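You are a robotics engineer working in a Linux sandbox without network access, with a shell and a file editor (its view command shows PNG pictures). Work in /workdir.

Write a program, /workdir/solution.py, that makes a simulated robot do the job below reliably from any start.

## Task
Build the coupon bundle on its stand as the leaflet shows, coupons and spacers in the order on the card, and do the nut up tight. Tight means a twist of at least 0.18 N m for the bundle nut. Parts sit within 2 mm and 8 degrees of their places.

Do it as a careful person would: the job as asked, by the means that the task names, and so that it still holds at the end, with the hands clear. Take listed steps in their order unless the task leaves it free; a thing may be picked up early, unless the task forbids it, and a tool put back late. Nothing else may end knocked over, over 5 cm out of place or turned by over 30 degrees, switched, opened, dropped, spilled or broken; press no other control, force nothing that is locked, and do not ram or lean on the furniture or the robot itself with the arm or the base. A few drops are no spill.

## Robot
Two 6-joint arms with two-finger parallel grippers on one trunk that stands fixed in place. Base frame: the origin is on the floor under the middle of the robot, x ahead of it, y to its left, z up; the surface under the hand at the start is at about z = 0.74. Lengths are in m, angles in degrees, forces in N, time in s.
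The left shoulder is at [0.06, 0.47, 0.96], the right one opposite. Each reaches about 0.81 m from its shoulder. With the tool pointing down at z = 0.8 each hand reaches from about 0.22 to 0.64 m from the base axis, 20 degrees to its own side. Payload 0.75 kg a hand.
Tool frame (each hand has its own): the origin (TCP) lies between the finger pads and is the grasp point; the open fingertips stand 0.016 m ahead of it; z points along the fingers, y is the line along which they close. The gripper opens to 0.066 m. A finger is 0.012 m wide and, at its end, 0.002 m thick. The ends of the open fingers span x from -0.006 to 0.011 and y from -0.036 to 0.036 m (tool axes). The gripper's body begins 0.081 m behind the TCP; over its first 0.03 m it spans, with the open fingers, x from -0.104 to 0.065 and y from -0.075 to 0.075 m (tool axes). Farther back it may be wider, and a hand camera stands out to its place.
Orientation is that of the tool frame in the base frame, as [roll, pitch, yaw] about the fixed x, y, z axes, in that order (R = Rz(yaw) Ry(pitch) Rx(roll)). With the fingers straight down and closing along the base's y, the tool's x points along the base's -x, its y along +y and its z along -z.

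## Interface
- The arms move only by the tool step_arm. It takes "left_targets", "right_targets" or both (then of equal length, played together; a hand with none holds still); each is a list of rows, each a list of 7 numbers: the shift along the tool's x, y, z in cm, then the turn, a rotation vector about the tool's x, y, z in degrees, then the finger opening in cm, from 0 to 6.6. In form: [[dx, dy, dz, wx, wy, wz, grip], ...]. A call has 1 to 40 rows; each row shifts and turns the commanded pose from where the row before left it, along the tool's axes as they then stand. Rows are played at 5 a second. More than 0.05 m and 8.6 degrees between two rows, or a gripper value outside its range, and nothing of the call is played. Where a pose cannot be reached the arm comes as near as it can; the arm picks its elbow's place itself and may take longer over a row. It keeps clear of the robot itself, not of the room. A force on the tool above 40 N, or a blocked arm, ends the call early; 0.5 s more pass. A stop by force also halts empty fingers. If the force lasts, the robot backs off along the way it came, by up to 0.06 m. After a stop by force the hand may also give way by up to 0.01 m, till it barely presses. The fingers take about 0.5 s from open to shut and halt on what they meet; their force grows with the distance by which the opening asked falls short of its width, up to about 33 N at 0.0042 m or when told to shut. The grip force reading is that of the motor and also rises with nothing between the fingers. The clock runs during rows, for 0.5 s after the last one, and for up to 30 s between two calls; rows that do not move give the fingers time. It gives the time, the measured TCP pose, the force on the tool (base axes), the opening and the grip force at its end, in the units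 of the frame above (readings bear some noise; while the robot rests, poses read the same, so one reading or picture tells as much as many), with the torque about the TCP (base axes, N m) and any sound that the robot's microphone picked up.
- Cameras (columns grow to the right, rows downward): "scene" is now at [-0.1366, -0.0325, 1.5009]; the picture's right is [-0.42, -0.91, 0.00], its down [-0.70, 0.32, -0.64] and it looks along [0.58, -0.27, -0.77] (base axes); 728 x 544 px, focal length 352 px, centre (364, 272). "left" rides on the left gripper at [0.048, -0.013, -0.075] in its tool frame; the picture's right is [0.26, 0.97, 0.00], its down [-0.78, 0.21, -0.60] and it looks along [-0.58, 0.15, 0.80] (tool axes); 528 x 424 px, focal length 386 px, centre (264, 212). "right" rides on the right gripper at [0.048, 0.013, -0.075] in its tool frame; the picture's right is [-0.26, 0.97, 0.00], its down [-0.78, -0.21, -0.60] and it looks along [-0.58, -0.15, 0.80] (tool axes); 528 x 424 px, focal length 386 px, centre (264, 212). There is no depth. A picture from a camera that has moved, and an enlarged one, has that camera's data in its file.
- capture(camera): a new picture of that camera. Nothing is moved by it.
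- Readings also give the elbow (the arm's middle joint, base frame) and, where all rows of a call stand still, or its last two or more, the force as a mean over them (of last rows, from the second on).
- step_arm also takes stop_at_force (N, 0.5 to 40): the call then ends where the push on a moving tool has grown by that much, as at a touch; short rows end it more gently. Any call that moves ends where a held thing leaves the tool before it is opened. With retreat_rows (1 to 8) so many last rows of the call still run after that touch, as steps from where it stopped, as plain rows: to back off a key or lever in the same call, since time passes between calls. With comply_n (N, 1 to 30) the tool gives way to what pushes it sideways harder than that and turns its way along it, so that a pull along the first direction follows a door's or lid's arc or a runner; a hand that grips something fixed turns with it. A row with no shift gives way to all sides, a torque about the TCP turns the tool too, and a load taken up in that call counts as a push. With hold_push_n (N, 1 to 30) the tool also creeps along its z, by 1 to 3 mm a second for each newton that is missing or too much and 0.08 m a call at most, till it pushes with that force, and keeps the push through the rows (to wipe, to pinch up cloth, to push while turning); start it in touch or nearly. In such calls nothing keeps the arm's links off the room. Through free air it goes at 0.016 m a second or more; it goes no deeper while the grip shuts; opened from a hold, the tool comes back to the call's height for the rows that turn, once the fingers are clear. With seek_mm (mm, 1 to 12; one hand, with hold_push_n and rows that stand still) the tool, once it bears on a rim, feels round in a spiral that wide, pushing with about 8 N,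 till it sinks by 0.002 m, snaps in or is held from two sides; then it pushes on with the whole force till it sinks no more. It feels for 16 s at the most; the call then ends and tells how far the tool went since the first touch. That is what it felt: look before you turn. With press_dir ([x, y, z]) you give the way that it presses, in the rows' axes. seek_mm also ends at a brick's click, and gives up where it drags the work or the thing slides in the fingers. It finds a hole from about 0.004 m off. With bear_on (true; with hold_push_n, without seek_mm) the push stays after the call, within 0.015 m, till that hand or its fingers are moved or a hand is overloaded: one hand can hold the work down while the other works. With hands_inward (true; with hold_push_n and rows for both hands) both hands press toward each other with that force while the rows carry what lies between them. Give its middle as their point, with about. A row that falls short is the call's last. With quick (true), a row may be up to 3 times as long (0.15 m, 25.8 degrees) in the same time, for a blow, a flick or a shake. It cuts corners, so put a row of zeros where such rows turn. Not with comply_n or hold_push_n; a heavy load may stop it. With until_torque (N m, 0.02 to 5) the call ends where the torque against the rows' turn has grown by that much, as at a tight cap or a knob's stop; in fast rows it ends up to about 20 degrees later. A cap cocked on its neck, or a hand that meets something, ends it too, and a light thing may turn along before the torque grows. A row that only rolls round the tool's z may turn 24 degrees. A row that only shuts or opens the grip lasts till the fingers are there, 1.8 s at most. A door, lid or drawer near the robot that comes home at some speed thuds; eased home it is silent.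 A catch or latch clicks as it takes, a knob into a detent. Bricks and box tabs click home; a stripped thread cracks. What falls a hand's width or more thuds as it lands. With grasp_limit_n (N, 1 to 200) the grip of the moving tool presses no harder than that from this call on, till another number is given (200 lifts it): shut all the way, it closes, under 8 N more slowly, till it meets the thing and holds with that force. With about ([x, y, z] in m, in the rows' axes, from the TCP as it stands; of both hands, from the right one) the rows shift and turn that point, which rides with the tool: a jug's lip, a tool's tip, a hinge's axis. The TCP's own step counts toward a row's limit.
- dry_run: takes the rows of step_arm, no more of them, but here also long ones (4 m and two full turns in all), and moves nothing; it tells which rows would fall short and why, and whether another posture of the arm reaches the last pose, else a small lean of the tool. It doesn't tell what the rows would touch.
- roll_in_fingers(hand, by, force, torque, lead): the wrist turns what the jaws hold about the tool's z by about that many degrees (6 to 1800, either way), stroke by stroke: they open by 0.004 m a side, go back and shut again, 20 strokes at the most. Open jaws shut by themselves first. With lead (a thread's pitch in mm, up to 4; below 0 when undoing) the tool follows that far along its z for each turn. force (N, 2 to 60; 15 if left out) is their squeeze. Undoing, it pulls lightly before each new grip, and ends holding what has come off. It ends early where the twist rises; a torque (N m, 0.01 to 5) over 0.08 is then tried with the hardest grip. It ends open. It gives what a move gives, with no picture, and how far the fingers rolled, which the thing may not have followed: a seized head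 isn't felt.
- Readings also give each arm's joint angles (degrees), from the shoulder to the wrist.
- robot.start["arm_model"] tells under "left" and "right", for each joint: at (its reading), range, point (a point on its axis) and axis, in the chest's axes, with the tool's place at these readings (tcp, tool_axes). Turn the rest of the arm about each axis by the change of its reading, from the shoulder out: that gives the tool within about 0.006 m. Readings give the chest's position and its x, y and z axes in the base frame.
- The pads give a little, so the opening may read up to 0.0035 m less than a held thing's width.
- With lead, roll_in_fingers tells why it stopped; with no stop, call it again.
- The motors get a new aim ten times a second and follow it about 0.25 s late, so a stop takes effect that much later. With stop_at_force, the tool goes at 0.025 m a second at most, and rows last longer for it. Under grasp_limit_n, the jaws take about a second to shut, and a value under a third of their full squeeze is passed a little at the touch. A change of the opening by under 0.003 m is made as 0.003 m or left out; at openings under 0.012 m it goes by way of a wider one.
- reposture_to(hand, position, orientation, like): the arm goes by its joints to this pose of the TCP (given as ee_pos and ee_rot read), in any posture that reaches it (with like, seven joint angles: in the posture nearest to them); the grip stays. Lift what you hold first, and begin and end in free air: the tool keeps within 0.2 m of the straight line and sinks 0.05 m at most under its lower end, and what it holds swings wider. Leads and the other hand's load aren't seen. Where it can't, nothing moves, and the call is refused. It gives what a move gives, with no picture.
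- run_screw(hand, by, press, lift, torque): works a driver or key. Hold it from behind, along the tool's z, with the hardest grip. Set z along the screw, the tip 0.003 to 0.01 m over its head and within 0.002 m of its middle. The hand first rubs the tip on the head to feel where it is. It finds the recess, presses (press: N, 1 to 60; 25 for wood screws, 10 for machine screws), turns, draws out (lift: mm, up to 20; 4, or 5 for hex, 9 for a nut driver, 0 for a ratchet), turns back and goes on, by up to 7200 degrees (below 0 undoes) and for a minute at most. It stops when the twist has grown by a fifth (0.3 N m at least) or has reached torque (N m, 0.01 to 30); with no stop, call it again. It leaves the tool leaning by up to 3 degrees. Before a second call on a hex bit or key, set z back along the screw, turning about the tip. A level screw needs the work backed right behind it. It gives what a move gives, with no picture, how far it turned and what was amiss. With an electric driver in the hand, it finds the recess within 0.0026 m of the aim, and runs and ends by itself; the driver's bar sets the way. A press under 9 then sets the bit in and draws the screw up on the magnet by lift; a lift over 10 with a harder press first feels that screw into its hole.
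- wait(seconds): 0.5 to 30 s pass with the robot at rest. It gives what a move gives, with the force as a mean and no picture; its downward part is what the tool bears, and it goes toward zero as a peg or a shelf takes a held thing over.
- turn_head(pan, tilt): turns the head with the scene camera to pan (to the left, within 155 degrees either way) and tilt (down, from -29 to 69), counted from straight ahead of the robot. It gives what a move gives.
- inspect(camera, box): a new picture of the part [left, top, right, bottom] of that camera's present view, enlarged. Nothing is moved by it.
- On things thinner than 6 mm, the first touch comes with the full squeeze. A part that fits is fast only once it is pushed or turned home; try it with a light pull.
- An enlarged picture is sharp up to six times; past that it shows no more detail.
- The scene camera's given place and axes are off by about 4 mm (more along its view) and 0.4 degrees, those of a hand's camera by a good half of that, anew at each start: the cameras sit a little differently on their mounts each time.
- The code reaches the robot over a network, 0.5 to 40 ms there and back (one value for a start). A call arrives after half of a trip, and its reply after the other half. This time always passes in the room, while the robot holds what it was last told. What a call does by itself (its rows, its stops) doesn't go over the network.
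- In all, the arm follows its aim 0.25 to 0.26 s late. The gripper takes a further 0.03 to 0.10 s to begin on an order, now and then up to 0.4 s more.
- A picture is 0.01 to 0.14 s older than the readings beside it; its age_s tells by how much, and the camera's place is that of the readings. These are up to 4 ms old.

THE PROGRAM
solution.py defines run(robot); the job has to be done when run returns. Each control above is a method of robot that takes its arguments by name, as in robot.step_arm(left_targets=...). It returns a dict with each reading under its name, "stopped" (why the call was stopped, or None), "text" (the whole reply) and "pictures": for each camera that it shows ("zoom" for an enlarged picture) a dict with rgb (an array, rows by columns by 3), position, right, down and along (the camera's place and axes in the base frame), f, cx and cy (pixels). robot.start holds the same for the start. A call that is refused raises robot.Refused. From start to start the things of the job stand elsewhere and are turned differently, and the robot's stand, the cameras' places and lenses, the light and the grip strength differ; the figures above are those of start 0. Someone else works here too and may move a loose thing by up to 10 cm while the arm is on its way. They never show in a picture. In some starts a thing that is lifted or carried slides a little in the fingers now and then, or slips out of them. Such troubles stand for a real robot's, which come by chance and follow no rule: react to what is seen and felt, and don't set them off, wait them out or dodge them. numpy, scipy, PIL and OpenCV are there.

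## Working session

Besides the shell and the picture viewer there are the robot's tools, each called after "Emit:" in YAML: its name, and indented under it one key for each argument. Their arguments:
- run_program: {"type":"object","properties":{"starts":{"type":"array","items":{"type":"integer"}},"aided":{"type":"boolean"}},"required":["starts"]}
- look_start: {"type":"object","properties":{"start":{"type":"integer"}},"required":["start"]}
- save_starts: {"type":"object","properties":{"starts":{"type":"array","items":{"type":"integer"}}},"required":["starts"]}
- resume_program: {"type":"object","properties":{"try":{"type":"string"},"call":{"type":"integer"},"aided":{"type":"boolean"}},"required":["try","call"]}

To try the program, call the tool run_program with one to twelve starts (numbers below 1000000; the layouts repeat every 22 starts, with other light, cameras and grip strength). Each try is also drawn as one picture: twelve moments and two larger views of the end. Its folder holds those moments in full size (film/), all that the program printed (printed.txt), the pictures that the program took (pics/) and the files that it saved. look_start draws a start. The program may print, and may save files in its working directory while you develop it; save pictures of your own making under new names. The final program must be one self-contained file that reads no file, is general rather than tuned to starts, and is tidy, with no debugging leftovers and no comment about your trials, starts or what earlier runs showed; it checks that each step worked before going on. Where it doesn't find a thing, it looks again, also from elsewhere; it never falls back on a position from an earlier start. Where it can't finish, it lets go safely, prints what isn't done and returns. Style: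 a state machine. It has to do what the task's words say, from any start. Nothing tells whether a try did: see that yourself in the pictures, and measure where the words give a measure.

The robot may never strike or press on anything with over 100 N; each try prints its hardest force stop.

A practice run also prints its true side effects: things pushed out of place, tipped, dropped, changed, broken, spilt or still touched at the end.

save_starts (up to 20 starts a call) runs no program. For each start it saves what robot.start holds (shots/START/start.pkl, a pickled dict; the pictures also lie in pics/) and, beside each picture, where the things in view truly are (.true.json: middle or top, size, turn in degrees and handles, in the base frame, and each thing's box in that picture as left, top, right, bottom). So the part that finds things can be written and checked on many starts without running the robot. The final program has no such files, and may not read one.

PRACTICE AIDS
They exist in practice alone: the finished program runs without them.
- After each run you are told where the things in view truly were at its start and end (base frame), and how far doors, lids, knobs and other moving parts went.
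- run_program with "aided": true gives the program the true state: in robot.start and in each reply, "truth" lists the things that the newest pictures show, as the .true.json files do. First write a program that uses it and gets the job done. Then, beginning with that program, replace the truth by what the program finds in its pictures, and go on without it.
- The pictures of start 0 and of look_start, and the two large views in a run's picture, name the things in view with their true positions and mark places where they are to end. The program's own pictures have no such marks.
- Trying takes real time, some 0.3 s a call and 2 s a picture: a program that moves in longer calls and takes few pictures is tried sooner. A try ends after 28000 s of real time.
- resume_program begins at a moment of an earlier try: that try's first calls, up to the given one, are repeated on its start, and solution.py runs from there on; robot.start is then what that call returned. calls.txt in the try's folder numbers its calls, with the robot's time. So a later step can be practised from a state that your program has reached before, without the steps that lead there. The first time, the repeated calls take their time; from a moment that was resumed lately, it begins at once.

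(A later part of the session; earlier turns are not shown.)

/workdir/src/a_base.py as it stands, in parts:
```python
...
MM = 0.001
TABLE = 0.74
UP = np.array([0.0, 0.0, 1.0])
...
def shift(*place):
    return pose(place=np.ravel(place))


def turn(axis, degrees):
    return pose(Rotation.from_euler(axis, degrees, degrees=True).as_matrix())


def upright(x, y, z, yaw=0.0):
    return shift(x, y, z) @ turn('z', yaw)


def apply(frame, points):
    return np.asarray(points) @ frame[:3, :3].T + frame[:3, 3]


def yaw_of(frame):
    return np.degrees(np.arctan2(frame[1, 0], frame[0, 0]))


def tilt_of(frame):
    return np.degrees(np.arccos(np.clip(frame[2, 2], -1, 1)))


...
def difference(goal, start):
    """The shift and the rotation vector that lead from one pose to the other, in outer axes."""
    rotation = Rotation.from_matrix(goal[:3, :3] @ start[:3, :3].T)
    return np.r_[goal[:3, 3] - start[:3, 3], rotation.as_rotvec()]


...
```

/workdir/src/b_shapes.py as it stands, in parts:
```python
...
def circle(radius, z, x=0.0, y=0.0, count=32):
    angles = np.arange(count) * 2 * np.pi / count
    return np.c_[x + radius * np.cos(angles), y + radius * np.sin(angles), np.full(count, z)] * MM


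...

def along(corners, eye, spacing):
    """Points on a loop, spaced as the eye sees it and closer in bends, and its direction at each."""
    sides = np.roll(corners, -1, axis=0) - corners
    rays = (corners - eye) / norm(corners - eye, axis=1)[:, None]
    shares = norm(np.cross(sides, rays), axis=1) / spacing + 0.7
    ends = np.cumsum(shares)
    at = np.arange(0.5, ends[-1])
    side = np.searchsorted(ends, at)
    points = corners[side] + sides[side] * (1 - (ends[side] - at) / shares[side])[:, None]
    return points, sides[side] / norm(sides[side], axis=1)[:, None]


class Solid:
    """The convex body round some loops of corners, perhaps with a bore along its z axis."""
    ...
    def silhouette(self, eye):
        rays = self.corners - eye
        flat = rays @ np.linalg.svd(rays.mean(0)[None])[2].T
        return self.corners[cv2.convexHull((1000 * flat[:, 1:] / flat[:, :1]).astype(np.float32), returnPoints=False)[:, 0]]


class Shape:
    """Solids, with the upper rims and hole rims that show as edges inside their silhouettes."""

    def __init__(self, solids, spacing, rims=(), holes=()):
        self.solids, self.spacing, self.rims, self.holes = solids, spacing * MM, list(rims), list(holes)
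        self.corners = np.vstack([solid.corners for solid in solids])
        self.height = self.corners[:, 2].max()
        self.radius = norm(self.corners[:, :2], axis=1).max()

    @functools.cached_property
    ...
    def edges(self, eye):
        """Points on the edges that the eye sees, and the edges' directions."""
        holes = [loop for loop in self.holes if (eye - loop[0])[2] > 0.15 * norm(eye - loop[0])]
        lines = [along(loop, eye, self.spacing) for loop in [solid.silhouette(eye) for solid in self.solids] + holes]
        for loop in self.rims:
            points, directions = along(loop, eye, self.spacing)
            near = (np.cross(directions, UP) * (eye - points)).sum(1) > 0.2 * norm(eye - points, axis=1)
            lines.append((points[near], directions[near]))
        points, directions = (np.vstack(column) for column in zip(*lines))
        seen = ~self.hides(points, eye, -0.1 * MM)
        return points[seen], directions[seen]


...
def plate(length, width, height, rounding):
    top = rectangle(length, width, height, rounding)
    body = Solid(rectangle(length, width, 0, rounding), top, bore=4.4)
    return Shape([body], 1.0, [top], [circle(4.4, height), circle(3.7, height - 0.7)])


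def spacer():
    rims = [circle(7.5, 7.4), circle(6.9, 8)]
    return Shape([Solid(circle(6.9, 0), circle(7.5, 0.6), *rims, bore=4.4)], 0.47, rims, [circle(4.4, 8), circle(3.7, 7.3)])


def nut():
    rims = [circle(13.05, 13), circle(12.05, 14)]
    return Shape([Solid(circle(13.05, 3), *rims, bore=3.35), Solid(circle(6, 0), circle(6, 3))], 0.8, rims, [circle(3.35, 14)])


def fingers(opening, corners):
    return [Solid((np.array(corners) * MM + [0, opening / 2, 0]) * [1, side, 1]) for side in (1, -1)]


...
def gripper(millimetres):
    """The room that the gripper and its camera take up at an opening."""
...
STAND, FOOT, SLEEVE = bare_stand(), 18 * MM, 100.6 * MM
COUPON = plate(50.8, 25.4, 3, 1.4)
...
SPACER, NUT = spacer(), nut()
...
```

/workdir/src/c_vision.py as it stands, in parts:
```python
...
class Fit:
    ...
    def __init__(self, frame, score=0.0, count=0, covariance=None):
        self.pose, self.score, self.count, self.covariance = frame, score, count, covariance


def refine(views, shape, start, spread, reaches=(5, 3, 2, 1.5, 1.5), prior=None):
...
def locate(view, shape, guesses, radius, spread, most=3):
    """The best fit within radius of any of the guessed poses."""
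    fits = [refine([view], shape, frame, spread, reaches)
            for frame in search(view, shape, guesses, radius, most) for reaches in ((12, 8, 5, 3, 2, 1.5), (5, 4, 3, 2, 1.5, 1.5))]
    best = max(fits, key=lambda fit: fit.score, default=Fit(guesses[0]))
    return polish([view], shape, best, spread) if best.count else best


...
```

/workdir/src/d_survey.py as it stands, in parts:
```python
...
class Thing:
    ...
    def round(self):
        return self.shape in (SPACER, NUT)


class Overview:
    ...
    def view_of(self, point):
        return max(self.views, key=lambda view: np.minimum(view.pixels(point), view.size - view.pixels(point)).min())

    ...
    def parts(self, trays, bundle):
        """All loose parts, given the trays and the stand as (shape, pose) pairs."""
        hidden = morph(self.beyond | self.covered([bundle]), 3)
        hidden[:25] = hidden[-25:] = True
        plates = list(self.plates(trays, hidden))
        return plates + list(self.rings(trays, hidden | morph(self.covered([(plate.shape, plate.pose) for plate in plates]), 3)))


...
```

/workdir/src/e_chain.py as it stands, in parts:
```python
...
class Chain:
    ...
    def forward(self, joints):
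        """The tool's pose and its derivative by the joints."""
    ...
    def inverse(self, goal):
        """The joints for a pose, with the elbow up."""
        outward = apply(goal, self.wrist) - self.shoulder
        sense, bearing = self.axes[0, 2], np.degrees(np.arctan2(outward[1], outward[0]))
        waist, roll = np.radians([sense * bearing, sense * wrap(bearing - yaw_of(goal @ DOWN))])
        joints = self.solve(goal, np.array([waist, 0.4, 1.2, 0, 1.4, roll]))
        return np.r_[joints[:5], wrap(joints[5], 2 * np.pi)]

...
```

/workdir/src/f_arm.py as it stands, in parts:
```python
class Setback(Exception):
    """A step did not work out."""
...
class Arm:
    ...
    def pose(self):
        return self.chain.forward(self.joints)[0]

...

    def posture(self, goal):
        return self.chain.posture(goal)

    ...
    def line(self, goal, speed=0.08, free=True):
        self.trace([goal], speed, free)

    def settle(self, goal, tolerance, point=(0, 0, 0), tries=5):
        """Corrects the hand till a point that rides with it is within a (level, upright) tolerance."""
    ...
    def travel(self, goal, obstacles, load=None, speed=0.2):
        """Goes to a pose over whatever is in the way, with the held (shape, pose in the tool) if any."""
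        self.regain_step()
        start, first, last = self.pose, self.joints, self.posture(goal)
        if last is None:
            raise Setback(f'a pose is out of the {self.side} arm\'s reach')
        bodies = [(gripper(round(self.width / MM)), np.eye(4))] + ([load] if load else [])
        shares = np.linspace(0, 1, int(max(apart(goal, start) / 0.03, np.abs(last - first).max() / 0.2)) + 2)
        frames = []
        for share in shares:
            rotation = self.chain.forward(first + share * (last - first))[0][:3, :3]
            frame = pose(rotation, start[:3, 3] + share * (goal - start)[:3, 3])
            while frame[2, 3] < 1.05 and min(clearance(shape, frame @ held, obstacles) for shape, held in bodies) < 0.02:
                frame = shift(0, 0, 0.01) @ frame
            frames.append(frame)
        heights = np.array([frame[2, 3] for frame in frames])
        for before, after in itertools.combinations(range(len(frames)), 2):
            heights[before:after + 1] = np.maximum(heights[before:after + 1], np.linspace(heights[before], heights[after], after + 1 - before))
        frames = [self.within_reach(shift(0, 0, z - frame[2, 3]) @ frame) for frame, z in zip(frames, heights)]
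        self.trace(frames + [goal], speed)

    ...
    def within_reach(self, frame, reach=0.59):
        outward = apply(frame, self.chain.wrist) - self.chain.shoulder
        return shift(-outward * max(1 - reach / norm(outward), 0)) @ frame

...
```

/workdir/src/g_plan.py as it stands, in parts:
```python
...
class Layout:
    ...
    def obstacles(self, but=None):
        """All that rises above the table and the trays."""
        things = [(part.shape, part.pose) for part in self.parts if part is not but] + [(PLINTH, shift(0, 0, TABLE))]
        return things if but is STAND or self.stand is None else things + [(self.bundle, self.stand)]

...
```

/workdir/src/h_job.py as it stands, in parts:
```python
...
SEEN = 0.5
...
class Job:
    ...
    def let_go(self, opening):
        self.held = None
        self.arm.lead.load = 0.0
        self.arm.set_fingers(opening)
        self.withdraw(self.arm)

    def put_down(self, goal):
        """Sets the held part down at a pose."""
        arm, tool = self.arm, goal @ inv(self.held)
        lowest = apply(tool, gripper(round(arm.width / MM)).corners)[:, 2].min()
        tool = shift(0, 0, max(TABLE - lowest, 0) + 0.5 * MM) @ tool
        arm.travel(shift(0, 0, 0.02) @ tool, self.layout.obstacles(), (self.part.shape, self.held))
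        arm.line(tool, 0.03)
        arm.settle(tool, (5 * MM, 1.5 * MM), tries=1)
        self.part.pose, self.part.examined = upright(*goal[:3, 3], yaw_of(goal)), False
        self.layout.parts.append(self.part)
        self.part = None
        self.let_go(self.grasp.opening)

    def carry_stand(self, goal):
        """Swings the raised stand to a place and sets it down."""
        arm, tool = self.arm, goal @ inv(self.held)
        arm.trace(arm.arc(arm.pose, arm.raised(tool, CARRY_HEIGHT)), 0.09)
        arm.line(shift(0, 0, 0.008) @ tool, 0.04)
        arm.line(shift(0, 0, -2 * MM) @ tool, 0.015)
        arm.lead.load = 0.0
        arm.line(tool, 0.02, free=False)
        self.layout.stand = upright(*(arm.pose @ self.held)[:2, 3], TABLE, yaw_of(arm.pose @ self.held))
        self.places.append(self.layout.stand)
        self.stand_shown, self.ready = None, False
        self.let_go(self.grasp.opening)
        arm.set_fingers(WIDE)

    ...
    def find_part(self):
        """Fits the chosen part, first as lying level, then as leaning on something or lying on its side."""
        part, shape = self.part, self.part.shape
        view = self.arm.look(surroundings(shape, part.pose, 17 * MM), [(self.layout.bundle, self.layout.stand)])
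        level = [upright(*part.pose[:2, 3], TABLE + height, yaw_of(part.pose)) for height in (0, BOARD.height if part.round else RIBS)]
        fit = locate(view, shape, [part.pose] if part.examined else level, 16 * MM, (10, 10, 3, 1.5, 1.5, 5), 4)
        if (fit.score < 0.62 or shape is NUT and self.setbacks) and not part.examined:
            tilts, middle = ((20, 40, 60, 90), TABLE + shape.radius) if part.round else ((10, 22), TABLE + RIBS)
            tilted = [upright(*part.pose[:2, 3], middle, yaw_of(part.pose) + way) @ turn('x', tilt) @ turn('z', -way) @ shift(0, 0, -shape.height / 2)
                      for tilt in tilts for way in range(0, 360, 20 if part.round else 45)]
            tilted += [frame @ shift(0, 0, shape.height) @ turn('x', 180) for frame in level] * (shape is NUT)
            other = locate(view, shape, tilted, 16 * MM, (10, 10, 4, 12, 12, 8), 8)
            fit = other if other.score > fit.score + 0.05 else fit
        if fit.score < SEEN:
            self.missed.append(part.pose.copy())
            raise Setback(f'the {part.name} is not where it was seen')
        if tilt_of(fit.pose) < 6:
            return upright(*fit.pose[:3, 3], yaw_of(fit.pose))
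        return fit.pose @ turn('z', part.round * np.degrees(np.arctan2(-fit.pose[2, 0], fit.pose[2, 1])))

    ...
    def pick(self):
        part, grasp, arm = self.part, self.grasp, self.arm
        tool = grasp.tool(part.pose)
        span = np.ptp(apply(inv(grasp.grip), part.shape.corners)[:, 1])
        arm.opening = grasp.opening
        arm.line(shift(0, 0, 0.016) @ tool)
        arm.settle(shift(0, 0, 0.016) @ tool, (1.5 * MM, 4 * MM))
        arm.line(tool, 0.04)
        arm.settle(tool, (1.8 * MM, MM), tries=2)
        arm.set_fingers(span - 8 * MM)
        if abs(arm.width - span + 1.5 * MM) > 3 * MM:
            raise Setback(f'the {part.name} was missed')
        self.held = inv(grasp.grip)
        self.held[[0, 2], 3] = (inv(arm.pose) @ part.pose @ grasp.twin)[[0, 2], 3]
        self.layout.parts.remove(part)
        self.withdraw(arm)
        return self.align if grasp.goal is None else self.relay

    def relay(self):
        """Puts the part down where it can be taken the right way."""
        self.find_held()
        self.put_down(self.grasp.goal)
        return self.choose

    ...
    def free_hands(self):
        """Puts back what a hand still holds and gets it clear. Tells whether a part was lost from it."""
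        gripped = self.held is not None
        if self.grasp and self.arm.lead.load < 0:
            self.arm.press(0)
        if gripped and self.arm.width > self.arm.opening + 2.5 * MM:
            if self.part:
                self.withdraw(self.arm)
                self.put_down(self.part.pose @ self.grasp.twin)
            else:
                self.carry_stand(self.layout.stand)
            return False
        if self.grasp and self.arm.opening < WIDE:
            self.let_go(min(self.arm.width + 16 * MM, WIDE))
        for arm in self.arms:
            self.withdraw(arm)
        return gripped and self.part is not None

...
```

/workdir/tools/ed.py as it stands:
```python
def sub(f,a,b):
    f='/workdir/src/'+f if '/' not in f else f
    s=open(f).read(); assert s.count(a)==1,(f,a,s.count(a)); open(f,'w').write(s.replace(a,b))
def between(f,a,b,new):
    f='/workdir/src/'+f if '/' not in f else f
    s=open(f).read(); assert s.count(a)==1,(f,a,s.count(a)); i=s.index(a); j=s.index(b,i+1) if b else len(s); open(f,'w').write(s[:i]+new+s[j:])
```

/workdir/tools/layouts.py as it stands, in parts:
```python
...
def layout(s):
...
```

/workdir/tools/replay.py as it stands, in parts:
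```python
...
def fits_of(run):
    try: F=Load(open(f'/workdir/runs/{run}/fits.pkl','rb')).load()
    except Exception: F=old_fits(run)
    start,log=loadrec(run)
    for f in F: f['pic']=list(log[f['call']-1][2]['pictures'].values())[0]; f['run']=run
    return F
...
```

View /workdir/view/a.png

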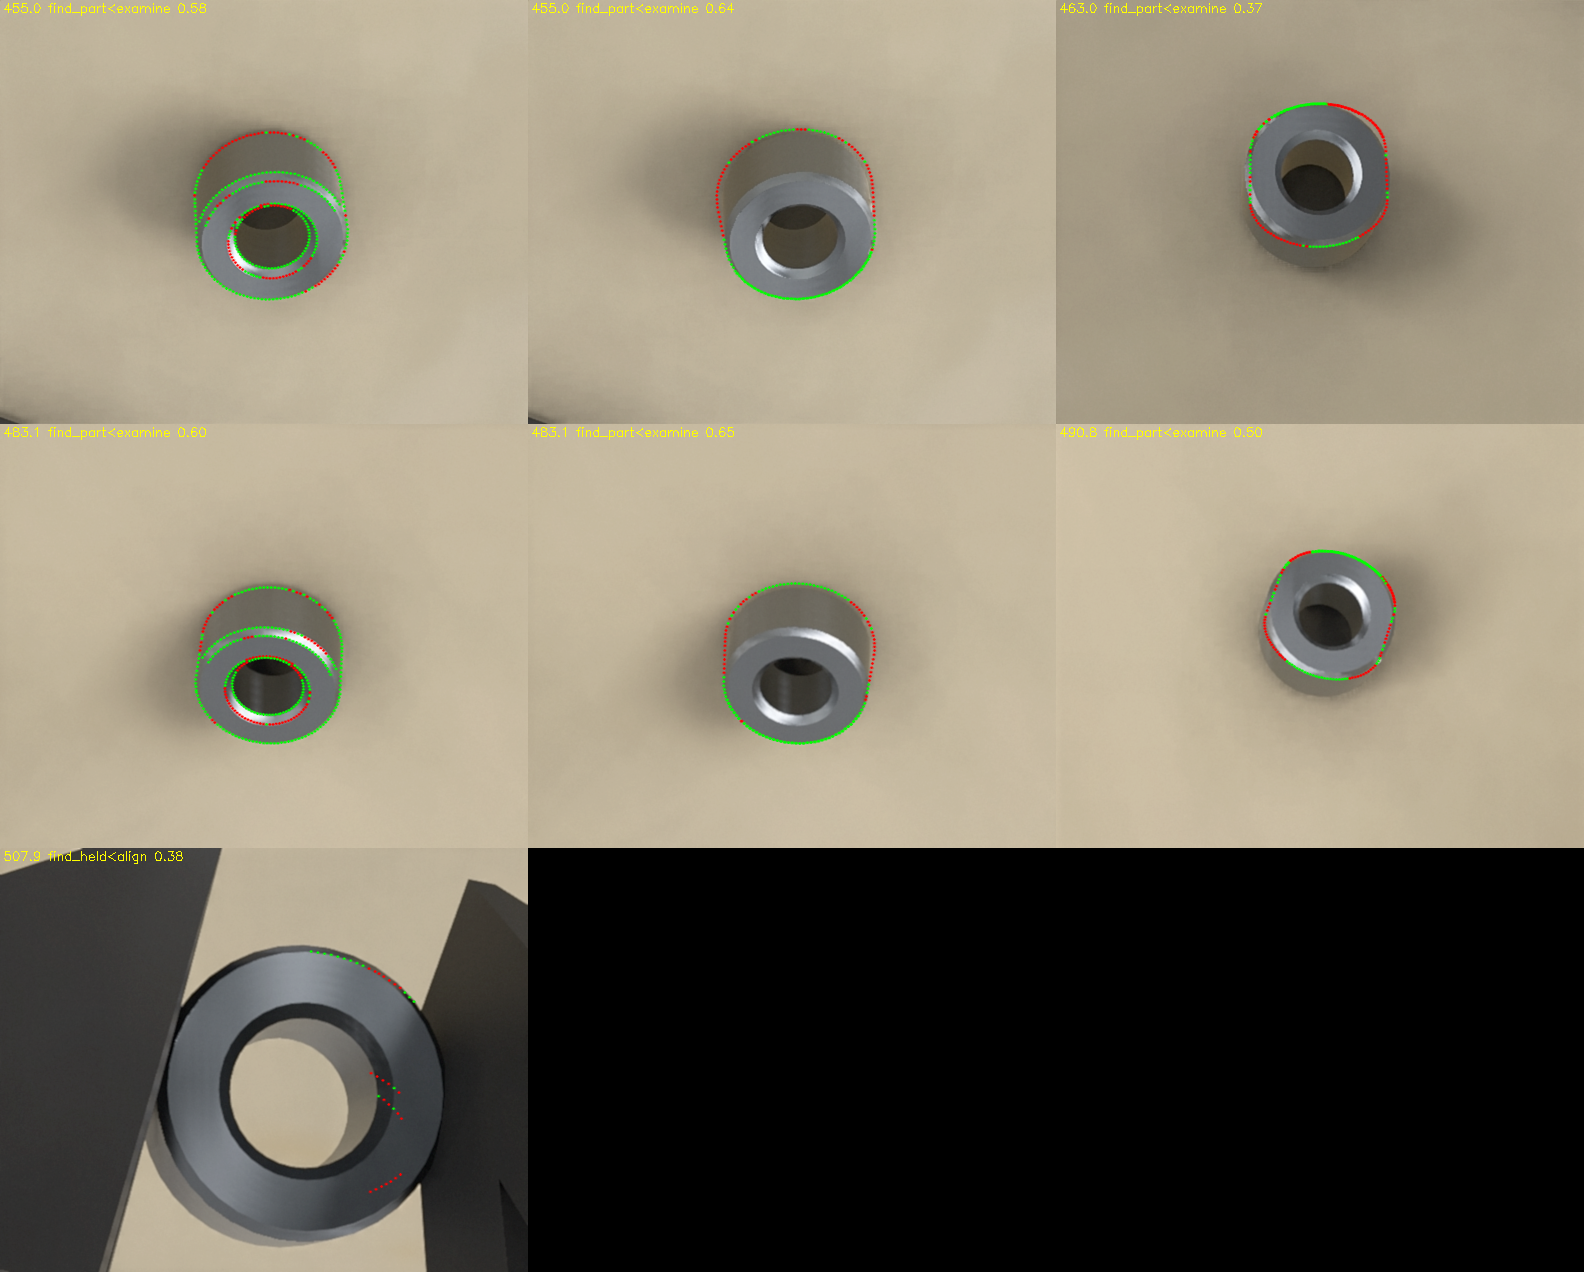

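```bash
cd /workdir && python3 - <<'EOF'
exec(open('tools/ed.py').read())
J='h_job.py'; P='g_plan.py'; S='d_survey.py'; B='b_shapes.py'
sub(B,'"""Solids, with the upper rims and hole rims that show as edges inside their silhouettes."""','"""Solids, with the rims and hole rims that show as edges inside their silhouettes. Upper ones run anticlockwise."""')
between(B,"        holes = [loop for loop in self.holes","        points, directions = (np.vstack(column)",'''        holes = [loop for loop in self.holes if facing(loop) @ (eye - loop[0]) > 0.15 * norm(eye - loop[0])]
        lines = [along(loop, eye, self.spacing) for loop in [solid.silhouette(eye) for solid in self.solids] + holes]
        for loop in (loop for loop in self.rims if facing(loop) @ (eye - loop[0]) > 0):
            points, directions = along(loop, eye, self.spacing)
            near = (np.cross(directions, facing(loop)) * (eye - points)).sum(1) > 0.2 * norm(eye - points, axis=1)
            lines.append((points[near], directions[near]))
''')
sub(B,"def along(corners",'''def both_faces(loops, height):
    """Some loops of a thing's upper face, and the same on its lower one."""
    return loops + [loop * [1, -1, -1] + height * MM * UP for loop in loops]


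def facing(loop):
    """Up or down: the way from which a level loop is seen to run anticlockwise."""
    (x, y, _), (u, v, _) = loop[1] - loop[0], loop[2] - loop[1]
    return UP * np.sign(x * v - y * u)


def along(corners''')
sub(B,"return Shape([body], 1.0, [top], [circle(4.4, height), circle(3.7, height - 0.7)])","return Shape([body], 1.0, both_faces([top], height), both_faces([circle(4.4, height), circle(3.7, height - 0.7)], height))")
between(B,"def spacer():","def fingers(",'''def spacer():
    rims = both_faces([circle(7.5, 7.4), circle(6.9, 8)], 8)
    return Shape([Solid(*rims, bore=4.4)], 0.47, rims, both_faces([circle(4.4, 8), circle(3.7, 7.3)], 8))


def nut():
    disc, hub = [circle(13.05, 13), circle(12.05, 14), circle(13.05, 3)[::-1]], circle(6, 0)[::-1]
    return Shape([Solid(*disc, bore=3.35), Solid(hub, circle(6, 3), bore=3.35)], 0.8, disc + [hub], both_faces([circle(3.35, 14)], 14))


''')
sub('c_vision.py',"""        self.pose, self.score, self.count, self.covariance = frame, score, count, covariance
""","""        self.pose, self.score, self.count, self.covariance = frame, score, count, covariance
        self.support = score * count
""")
sub(J,"fit = other if other.score > fit.score + 0.05 else fit\n        if fit.score < SEEN:","fit = other if other.score > fit.score + 0.08 and other.support > fit.support else fit\n        if fit.score < 0.45 or apply(fit.pose, shape.corners)[:, 2].min() < TABLE - 6 * MM:")
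between(J,"    def put_down(self, goal):","    def carry_stand",'''    def put_down(self, tool):
        """Sets the held part down with the tool at a pose, or as near above it as the table allows."""
        arm, part = self.arm, self.part
        corners = np.vstack([gripper(round(arm.width / MM)).corners, apply(self.held, part.shape.corners)])
        tool = shift(0, 0, max(TABLE - apply(tool, corners)[:, 2].min(), 0) + 0.5 * MM) @ tool
        arm.travel(arm.within_reach(shift(0, 0, 0.02) @ tool), self.layout.obstacles(), (part.shape, self.held))
        arm.line(tool, 0.03)
        arm.settle(tool, (5 * MM, 1.5 * MM), tries=1)
        part.pose, part.examined = upright(*(tool @ self.held)[:3, 3], yaw_of(tool @ self.held)), False
        self.layout.parts.append(part)
        self.part = None
        self.let_go(self.grasp.opening)

''')
sub(J,"self.put_down(self.grasp.goal)","self.put_down(self.grasp.goal @ inv(self.held))")
sub(J,"self.put_down(self.part.pose @ self.grasp.twin)","self.put_down(self.grasp.tool(self.part.pose))")
sub(J,"""        arm.settle(tool, (1.8 * MM, MM), tries=2)
""","""        arm.settle(tool, (1.8 * MM, MM), tries=2)
        if arm.pose[2, 3] - tool[2, 3] > 5 * MM:
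            raise Setback(f'the hand does not get down to the {part.name}')
""")
between('e_chain.py',"    def posture(self, goal):",None,'''    def posture(self, goal, spare=1.0):
        """The joints for a pose if they are within their ranges, with some or nothing to spare, else None."""
        if not 0.2 < norm(apply(goal, self.wrist) - self.shoulder) < 0.598 - 0.006 * spare:
            return None
        joints, margins = self.inverse(goal), spare * np.array([0.15, 0.03, 0.15, 0.15, 0.15, 0.15])
        within = (np.abs(joints - self.limits.mean(1)) < np.ptp(self.limits, axis=1) / 2 - margins).all()
        found = np.abs(difference(goal, self.forward(joints)[0])).max() < 1e-4
        return joints if found and within and joints[2] > 0.25 * spare and joints[4] > 0.2 * spare else None
''')
sub('f_arm.py',"self.pose, self.joints, self.posture(goal)","self.pose, self.joints, self.chain.posture(goal, spare=0)")
EOF
cat > tools/t_part.py <<'EOF'
"""t_part.py RUN... : level against tilted fits on all recorded first looks"""
exec(open('/workdir/tools/replay.py').read().split("if __name__=='__main__' and sys.argv[0].endswith('replay")[0])
for d in sorted(sum([glob.glob(f'/workdir/runs/{r}*') for r in sys.argv[1:]],[])):
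    run=d.split('/')[-1]; out=[]; seen=set()
    for f in fits_of(run):
        if not f['by'].startswith('find_part') or f['call'] in seen or f['shape'] not in (SPACER,NUT) or len(seen)>11: continue
        seen.add(f['call']); v=view_of(f); shape=f['shape']; p=f['guesses'][0]
        level=[upright(*p[:2,3],TABLE+h,0) for h in (0,.006)]
        a=locate(v,shape,level,.016,(10,10,3,1.5,1.5,5),4)
        tilted=[upright(*p[:2,3],TABLE+shape.radius,way)@turn('x',t)@turn('z',-way)@shift(0,0,-shape.height/2) for t in (20,40,60,90) for way in range(0,360,20)]
        tilted+=[frame@shift(0,0,shape.height)@turn('x',180) for frame in level]*(shape is NUT)
        b=locate(v,shape,tilted,.016,(10,10,4,12,12,8),8)
        out.append(f"{'N' if shape is NUT else ''}{a.score:.2f}/{b.score:.2f}@{tilt_of(b.pose):.0f}"+(f"*{1000*(apply(b.pose,shape.corners)[:,2].min()-TABLE):.0f}" if b.score>a.score+.08 and b.support>a.support else ''))
    print(run,' '.join(out),flush=True)
EOF
python3 - <<'EOF'
exec(open('/workdir/tools/dev.py').read())
for s in (SPACER,NUT,COUPON,STAND): print([facing(l)[2] for l in s.rims],[facing(l)[2] for l in s.holes])
EOF
(python3 tools/t_part.py 027 026_start4 > /tmp/o1 &  python3 tools/t_part.py 026_start5 019 > /tmp/o2; wait); cat /tmp/o1 /tmp/o2
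```

```text
[np.float64(1.0), np.float64(1.0), np.float64(-1.0), np.float64(-1.0)] [np.float64(1.0), np.float64(1.0), np.float64(-1.0), np.float64(-1.0)]
[np.float64(1.0), np.float64(1.0), np.float64(-1.0), np.float64(-1.0)] [np.float64(1.0), np.float64(-1.0)]
[np.float64(1.0), np.float64(-1.0)] [np.float64(1.0), np.float64(1.0), np.float64(-1.0), np.float64(-1.0)]
[np.float64(1.0)] [np.float64(1.0)]
026_start45 0.72/0.71@1 0.67/0.68@1 0.68/0.68@1 0.73/0.73@1 0.26/0.69@40*-0 0.26/0.71@39*-0 0.68/0.68@1 0.20/0.73@89*1 0.19/0.72@89*1 0.19/0.73@89*1 0.19/0.72@89*1 0.18/0.76@89*1
026_start46 0.67/0.67@1 0.72/0.73@1 0.74/0.74@1 0.72/0.73@1 0.66/0.66@1 0.73/0.73@1 0.73/0.73@1 0.71/0.29@37 0.73/0.50@28 0.65/0.65@1 0.66/0.66@1 N0.79/0.44@179
026_start47 0.72/0.72@1 0.62/0.62@1 0.66/0.32@13 0.75/0.75@1
026_start48 0.74/0.73@1 0.74/0.74@1 0.69/0.70@1 0.75/0.75@1 0.75/0.75@1 0.70/0.70@1 0.63/0.34@88 0.72/0.32@39 N0.70/0.70@0
026_start49 0.70/0.70@1 0.64/0.64@1 0.67/0.35@84 0.75/0.41@16 0.70/0.70@0 0.72/0.72@0 0.72/0.72@1 N0.72/0.41@180 N0.69/0.42@35
027_start47 0.58/0.59@1 0.69/0.69@1 0.60/0.60@1 0.71/0.71@1
019_start0 0.70/0.70@1 0.73/0.73@1 0.71/0.71@1 0.63/0.63@1 0.68/0.68@1 0.67/0.33@27 0.65/0.65@1 N0.72/0.47@15
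019_start17 0.69/0.69@1 0.01/0.02@22
019_start21 0.73/0.73@1 0.77/0.77@1 0.66/0.38@29 0.69/0.25@19 0.77/0.77@1 0.66/0.66@0 0.73/0.74@1 0.73/0.73@1 N0.78/0.38@179 N0.68/0.68@0
019_start7 0.67/0.67@1 0.68/0.68@1 0.73/0.73@1 0.68/0.34@27 0.67/0.41@3 0.66/0.66@0 0.75/0.27@41 N0.71/0.71@0
026_start50 
026_start52 0.67/0.34@27 0.73/0.72@1 0.75/0.75@1 0.74/0.30@17 0.67/0.67@1 0.70/0.36@31 0.71/0.71@1 N0.73/0.73@1
026_start53 0.73/0.72@1 0.69/0.70@1 0.73/0.73@1 0.71/0.71@1 0.70/0.70@1 0.68/0.68@0 0.16/0.77@39*3 0.17/0.76@39*3 0.16/0.76@39*3 0.04/0.44@49*4 0.02/0.13@94*1 0.16/0.76@39*3
```

```bash
cd /workdir; ls; wc -l src/*.py tools/*.py; cat tools/build.py
```

```text
pics
runs
shots
solution.py
src
start0
tools
view
    71 src/a_base.py
   187 src/b_shapes.py
   188 src/c_vision.py
   198 src/d_survey.py
    59 src/e_chain.py
   282 src/f_arm.py
   232 src/g_plan.py
   577 src/h_job.py
     2 tools/_resume.py
    24 tools/aided.py
     4 tools/build.py
    57 tools/cal_finger.py
    20 tools/cal_nut.py
    33 tools/cal_parts.py
    24 tools/cal_scale.py
    40 tools/cal_stand.py
    24 tools/cal_stand2.py
    29 tools/camerr.py
    29 tools/dev.py
    27 tools/e1.py
    29 tools/e2.py
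    27 tools/e3.py
    30 tools/e4.py
    30 tools/e5.py
    33 tools/e6.py
    16 tools/e7.py
    40 tools/e8.py
    34 tools/e9.py
     6 tools/ed.py
    21 tools/exp.py
    79 tools/fit0.py
    21 tools/layouts.py
    92 tools/lib0.py
     7 tools/m.py
     7 tools/mk_lay.py
    14 tools/mk_sv.py
    18 tools/mont.py
    10 tools/p_hand.py
     7 tools/p_survey.py
     7 tools/pics.py
    19 tools/plot.py
    16 tools/rec.py
    91 tools/record.py
    45 tools/replay.py
     4 tools/resume.py
    14 tools/stats.py
     6 tools/stop1.py
    15 tools/sv.py
    10 tools/t_card.py
    23 tools/t_err.py
    13 tools/t_loc.py
    11 tools/t_lower.py
    21 tools/t_lower2.py
    15 tools/t_map.py
    14 tools/t_part.py
    23 tools/t_plan.py
    16 tools/t_ramp.py
    29 tools/t_stand.py
    26 tools/t_survey.py
    22 tools/t_take.py
    19 tools/t_track.py
     8 tools/t_v.py
    12 tools/tab.py
    16 tools/truth.py
    19 tools/x1.py
    14 tools/x2.py
    23 tools/x3.py
     7 tools/x4.py
    24 tools/x5.py
    14 tools/x6.py
     7 tools/x7.py
     6 tools/x8.py
    14 tools/x9.py
  3251 total
import sys,glob
src=''.join(open(f).read() for f in sorted(glob.glob('/workdir/src/[a-y]_*.py')))
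for extra in sys.argv[1:]: src+='\n\n'+open(f'/workdir/tools/{extra}.py').read()
compile(src,'solution.py','exec'); open('/workdir/solution.py','w').write(src); print(len(src.splitlines()),'lines')
```

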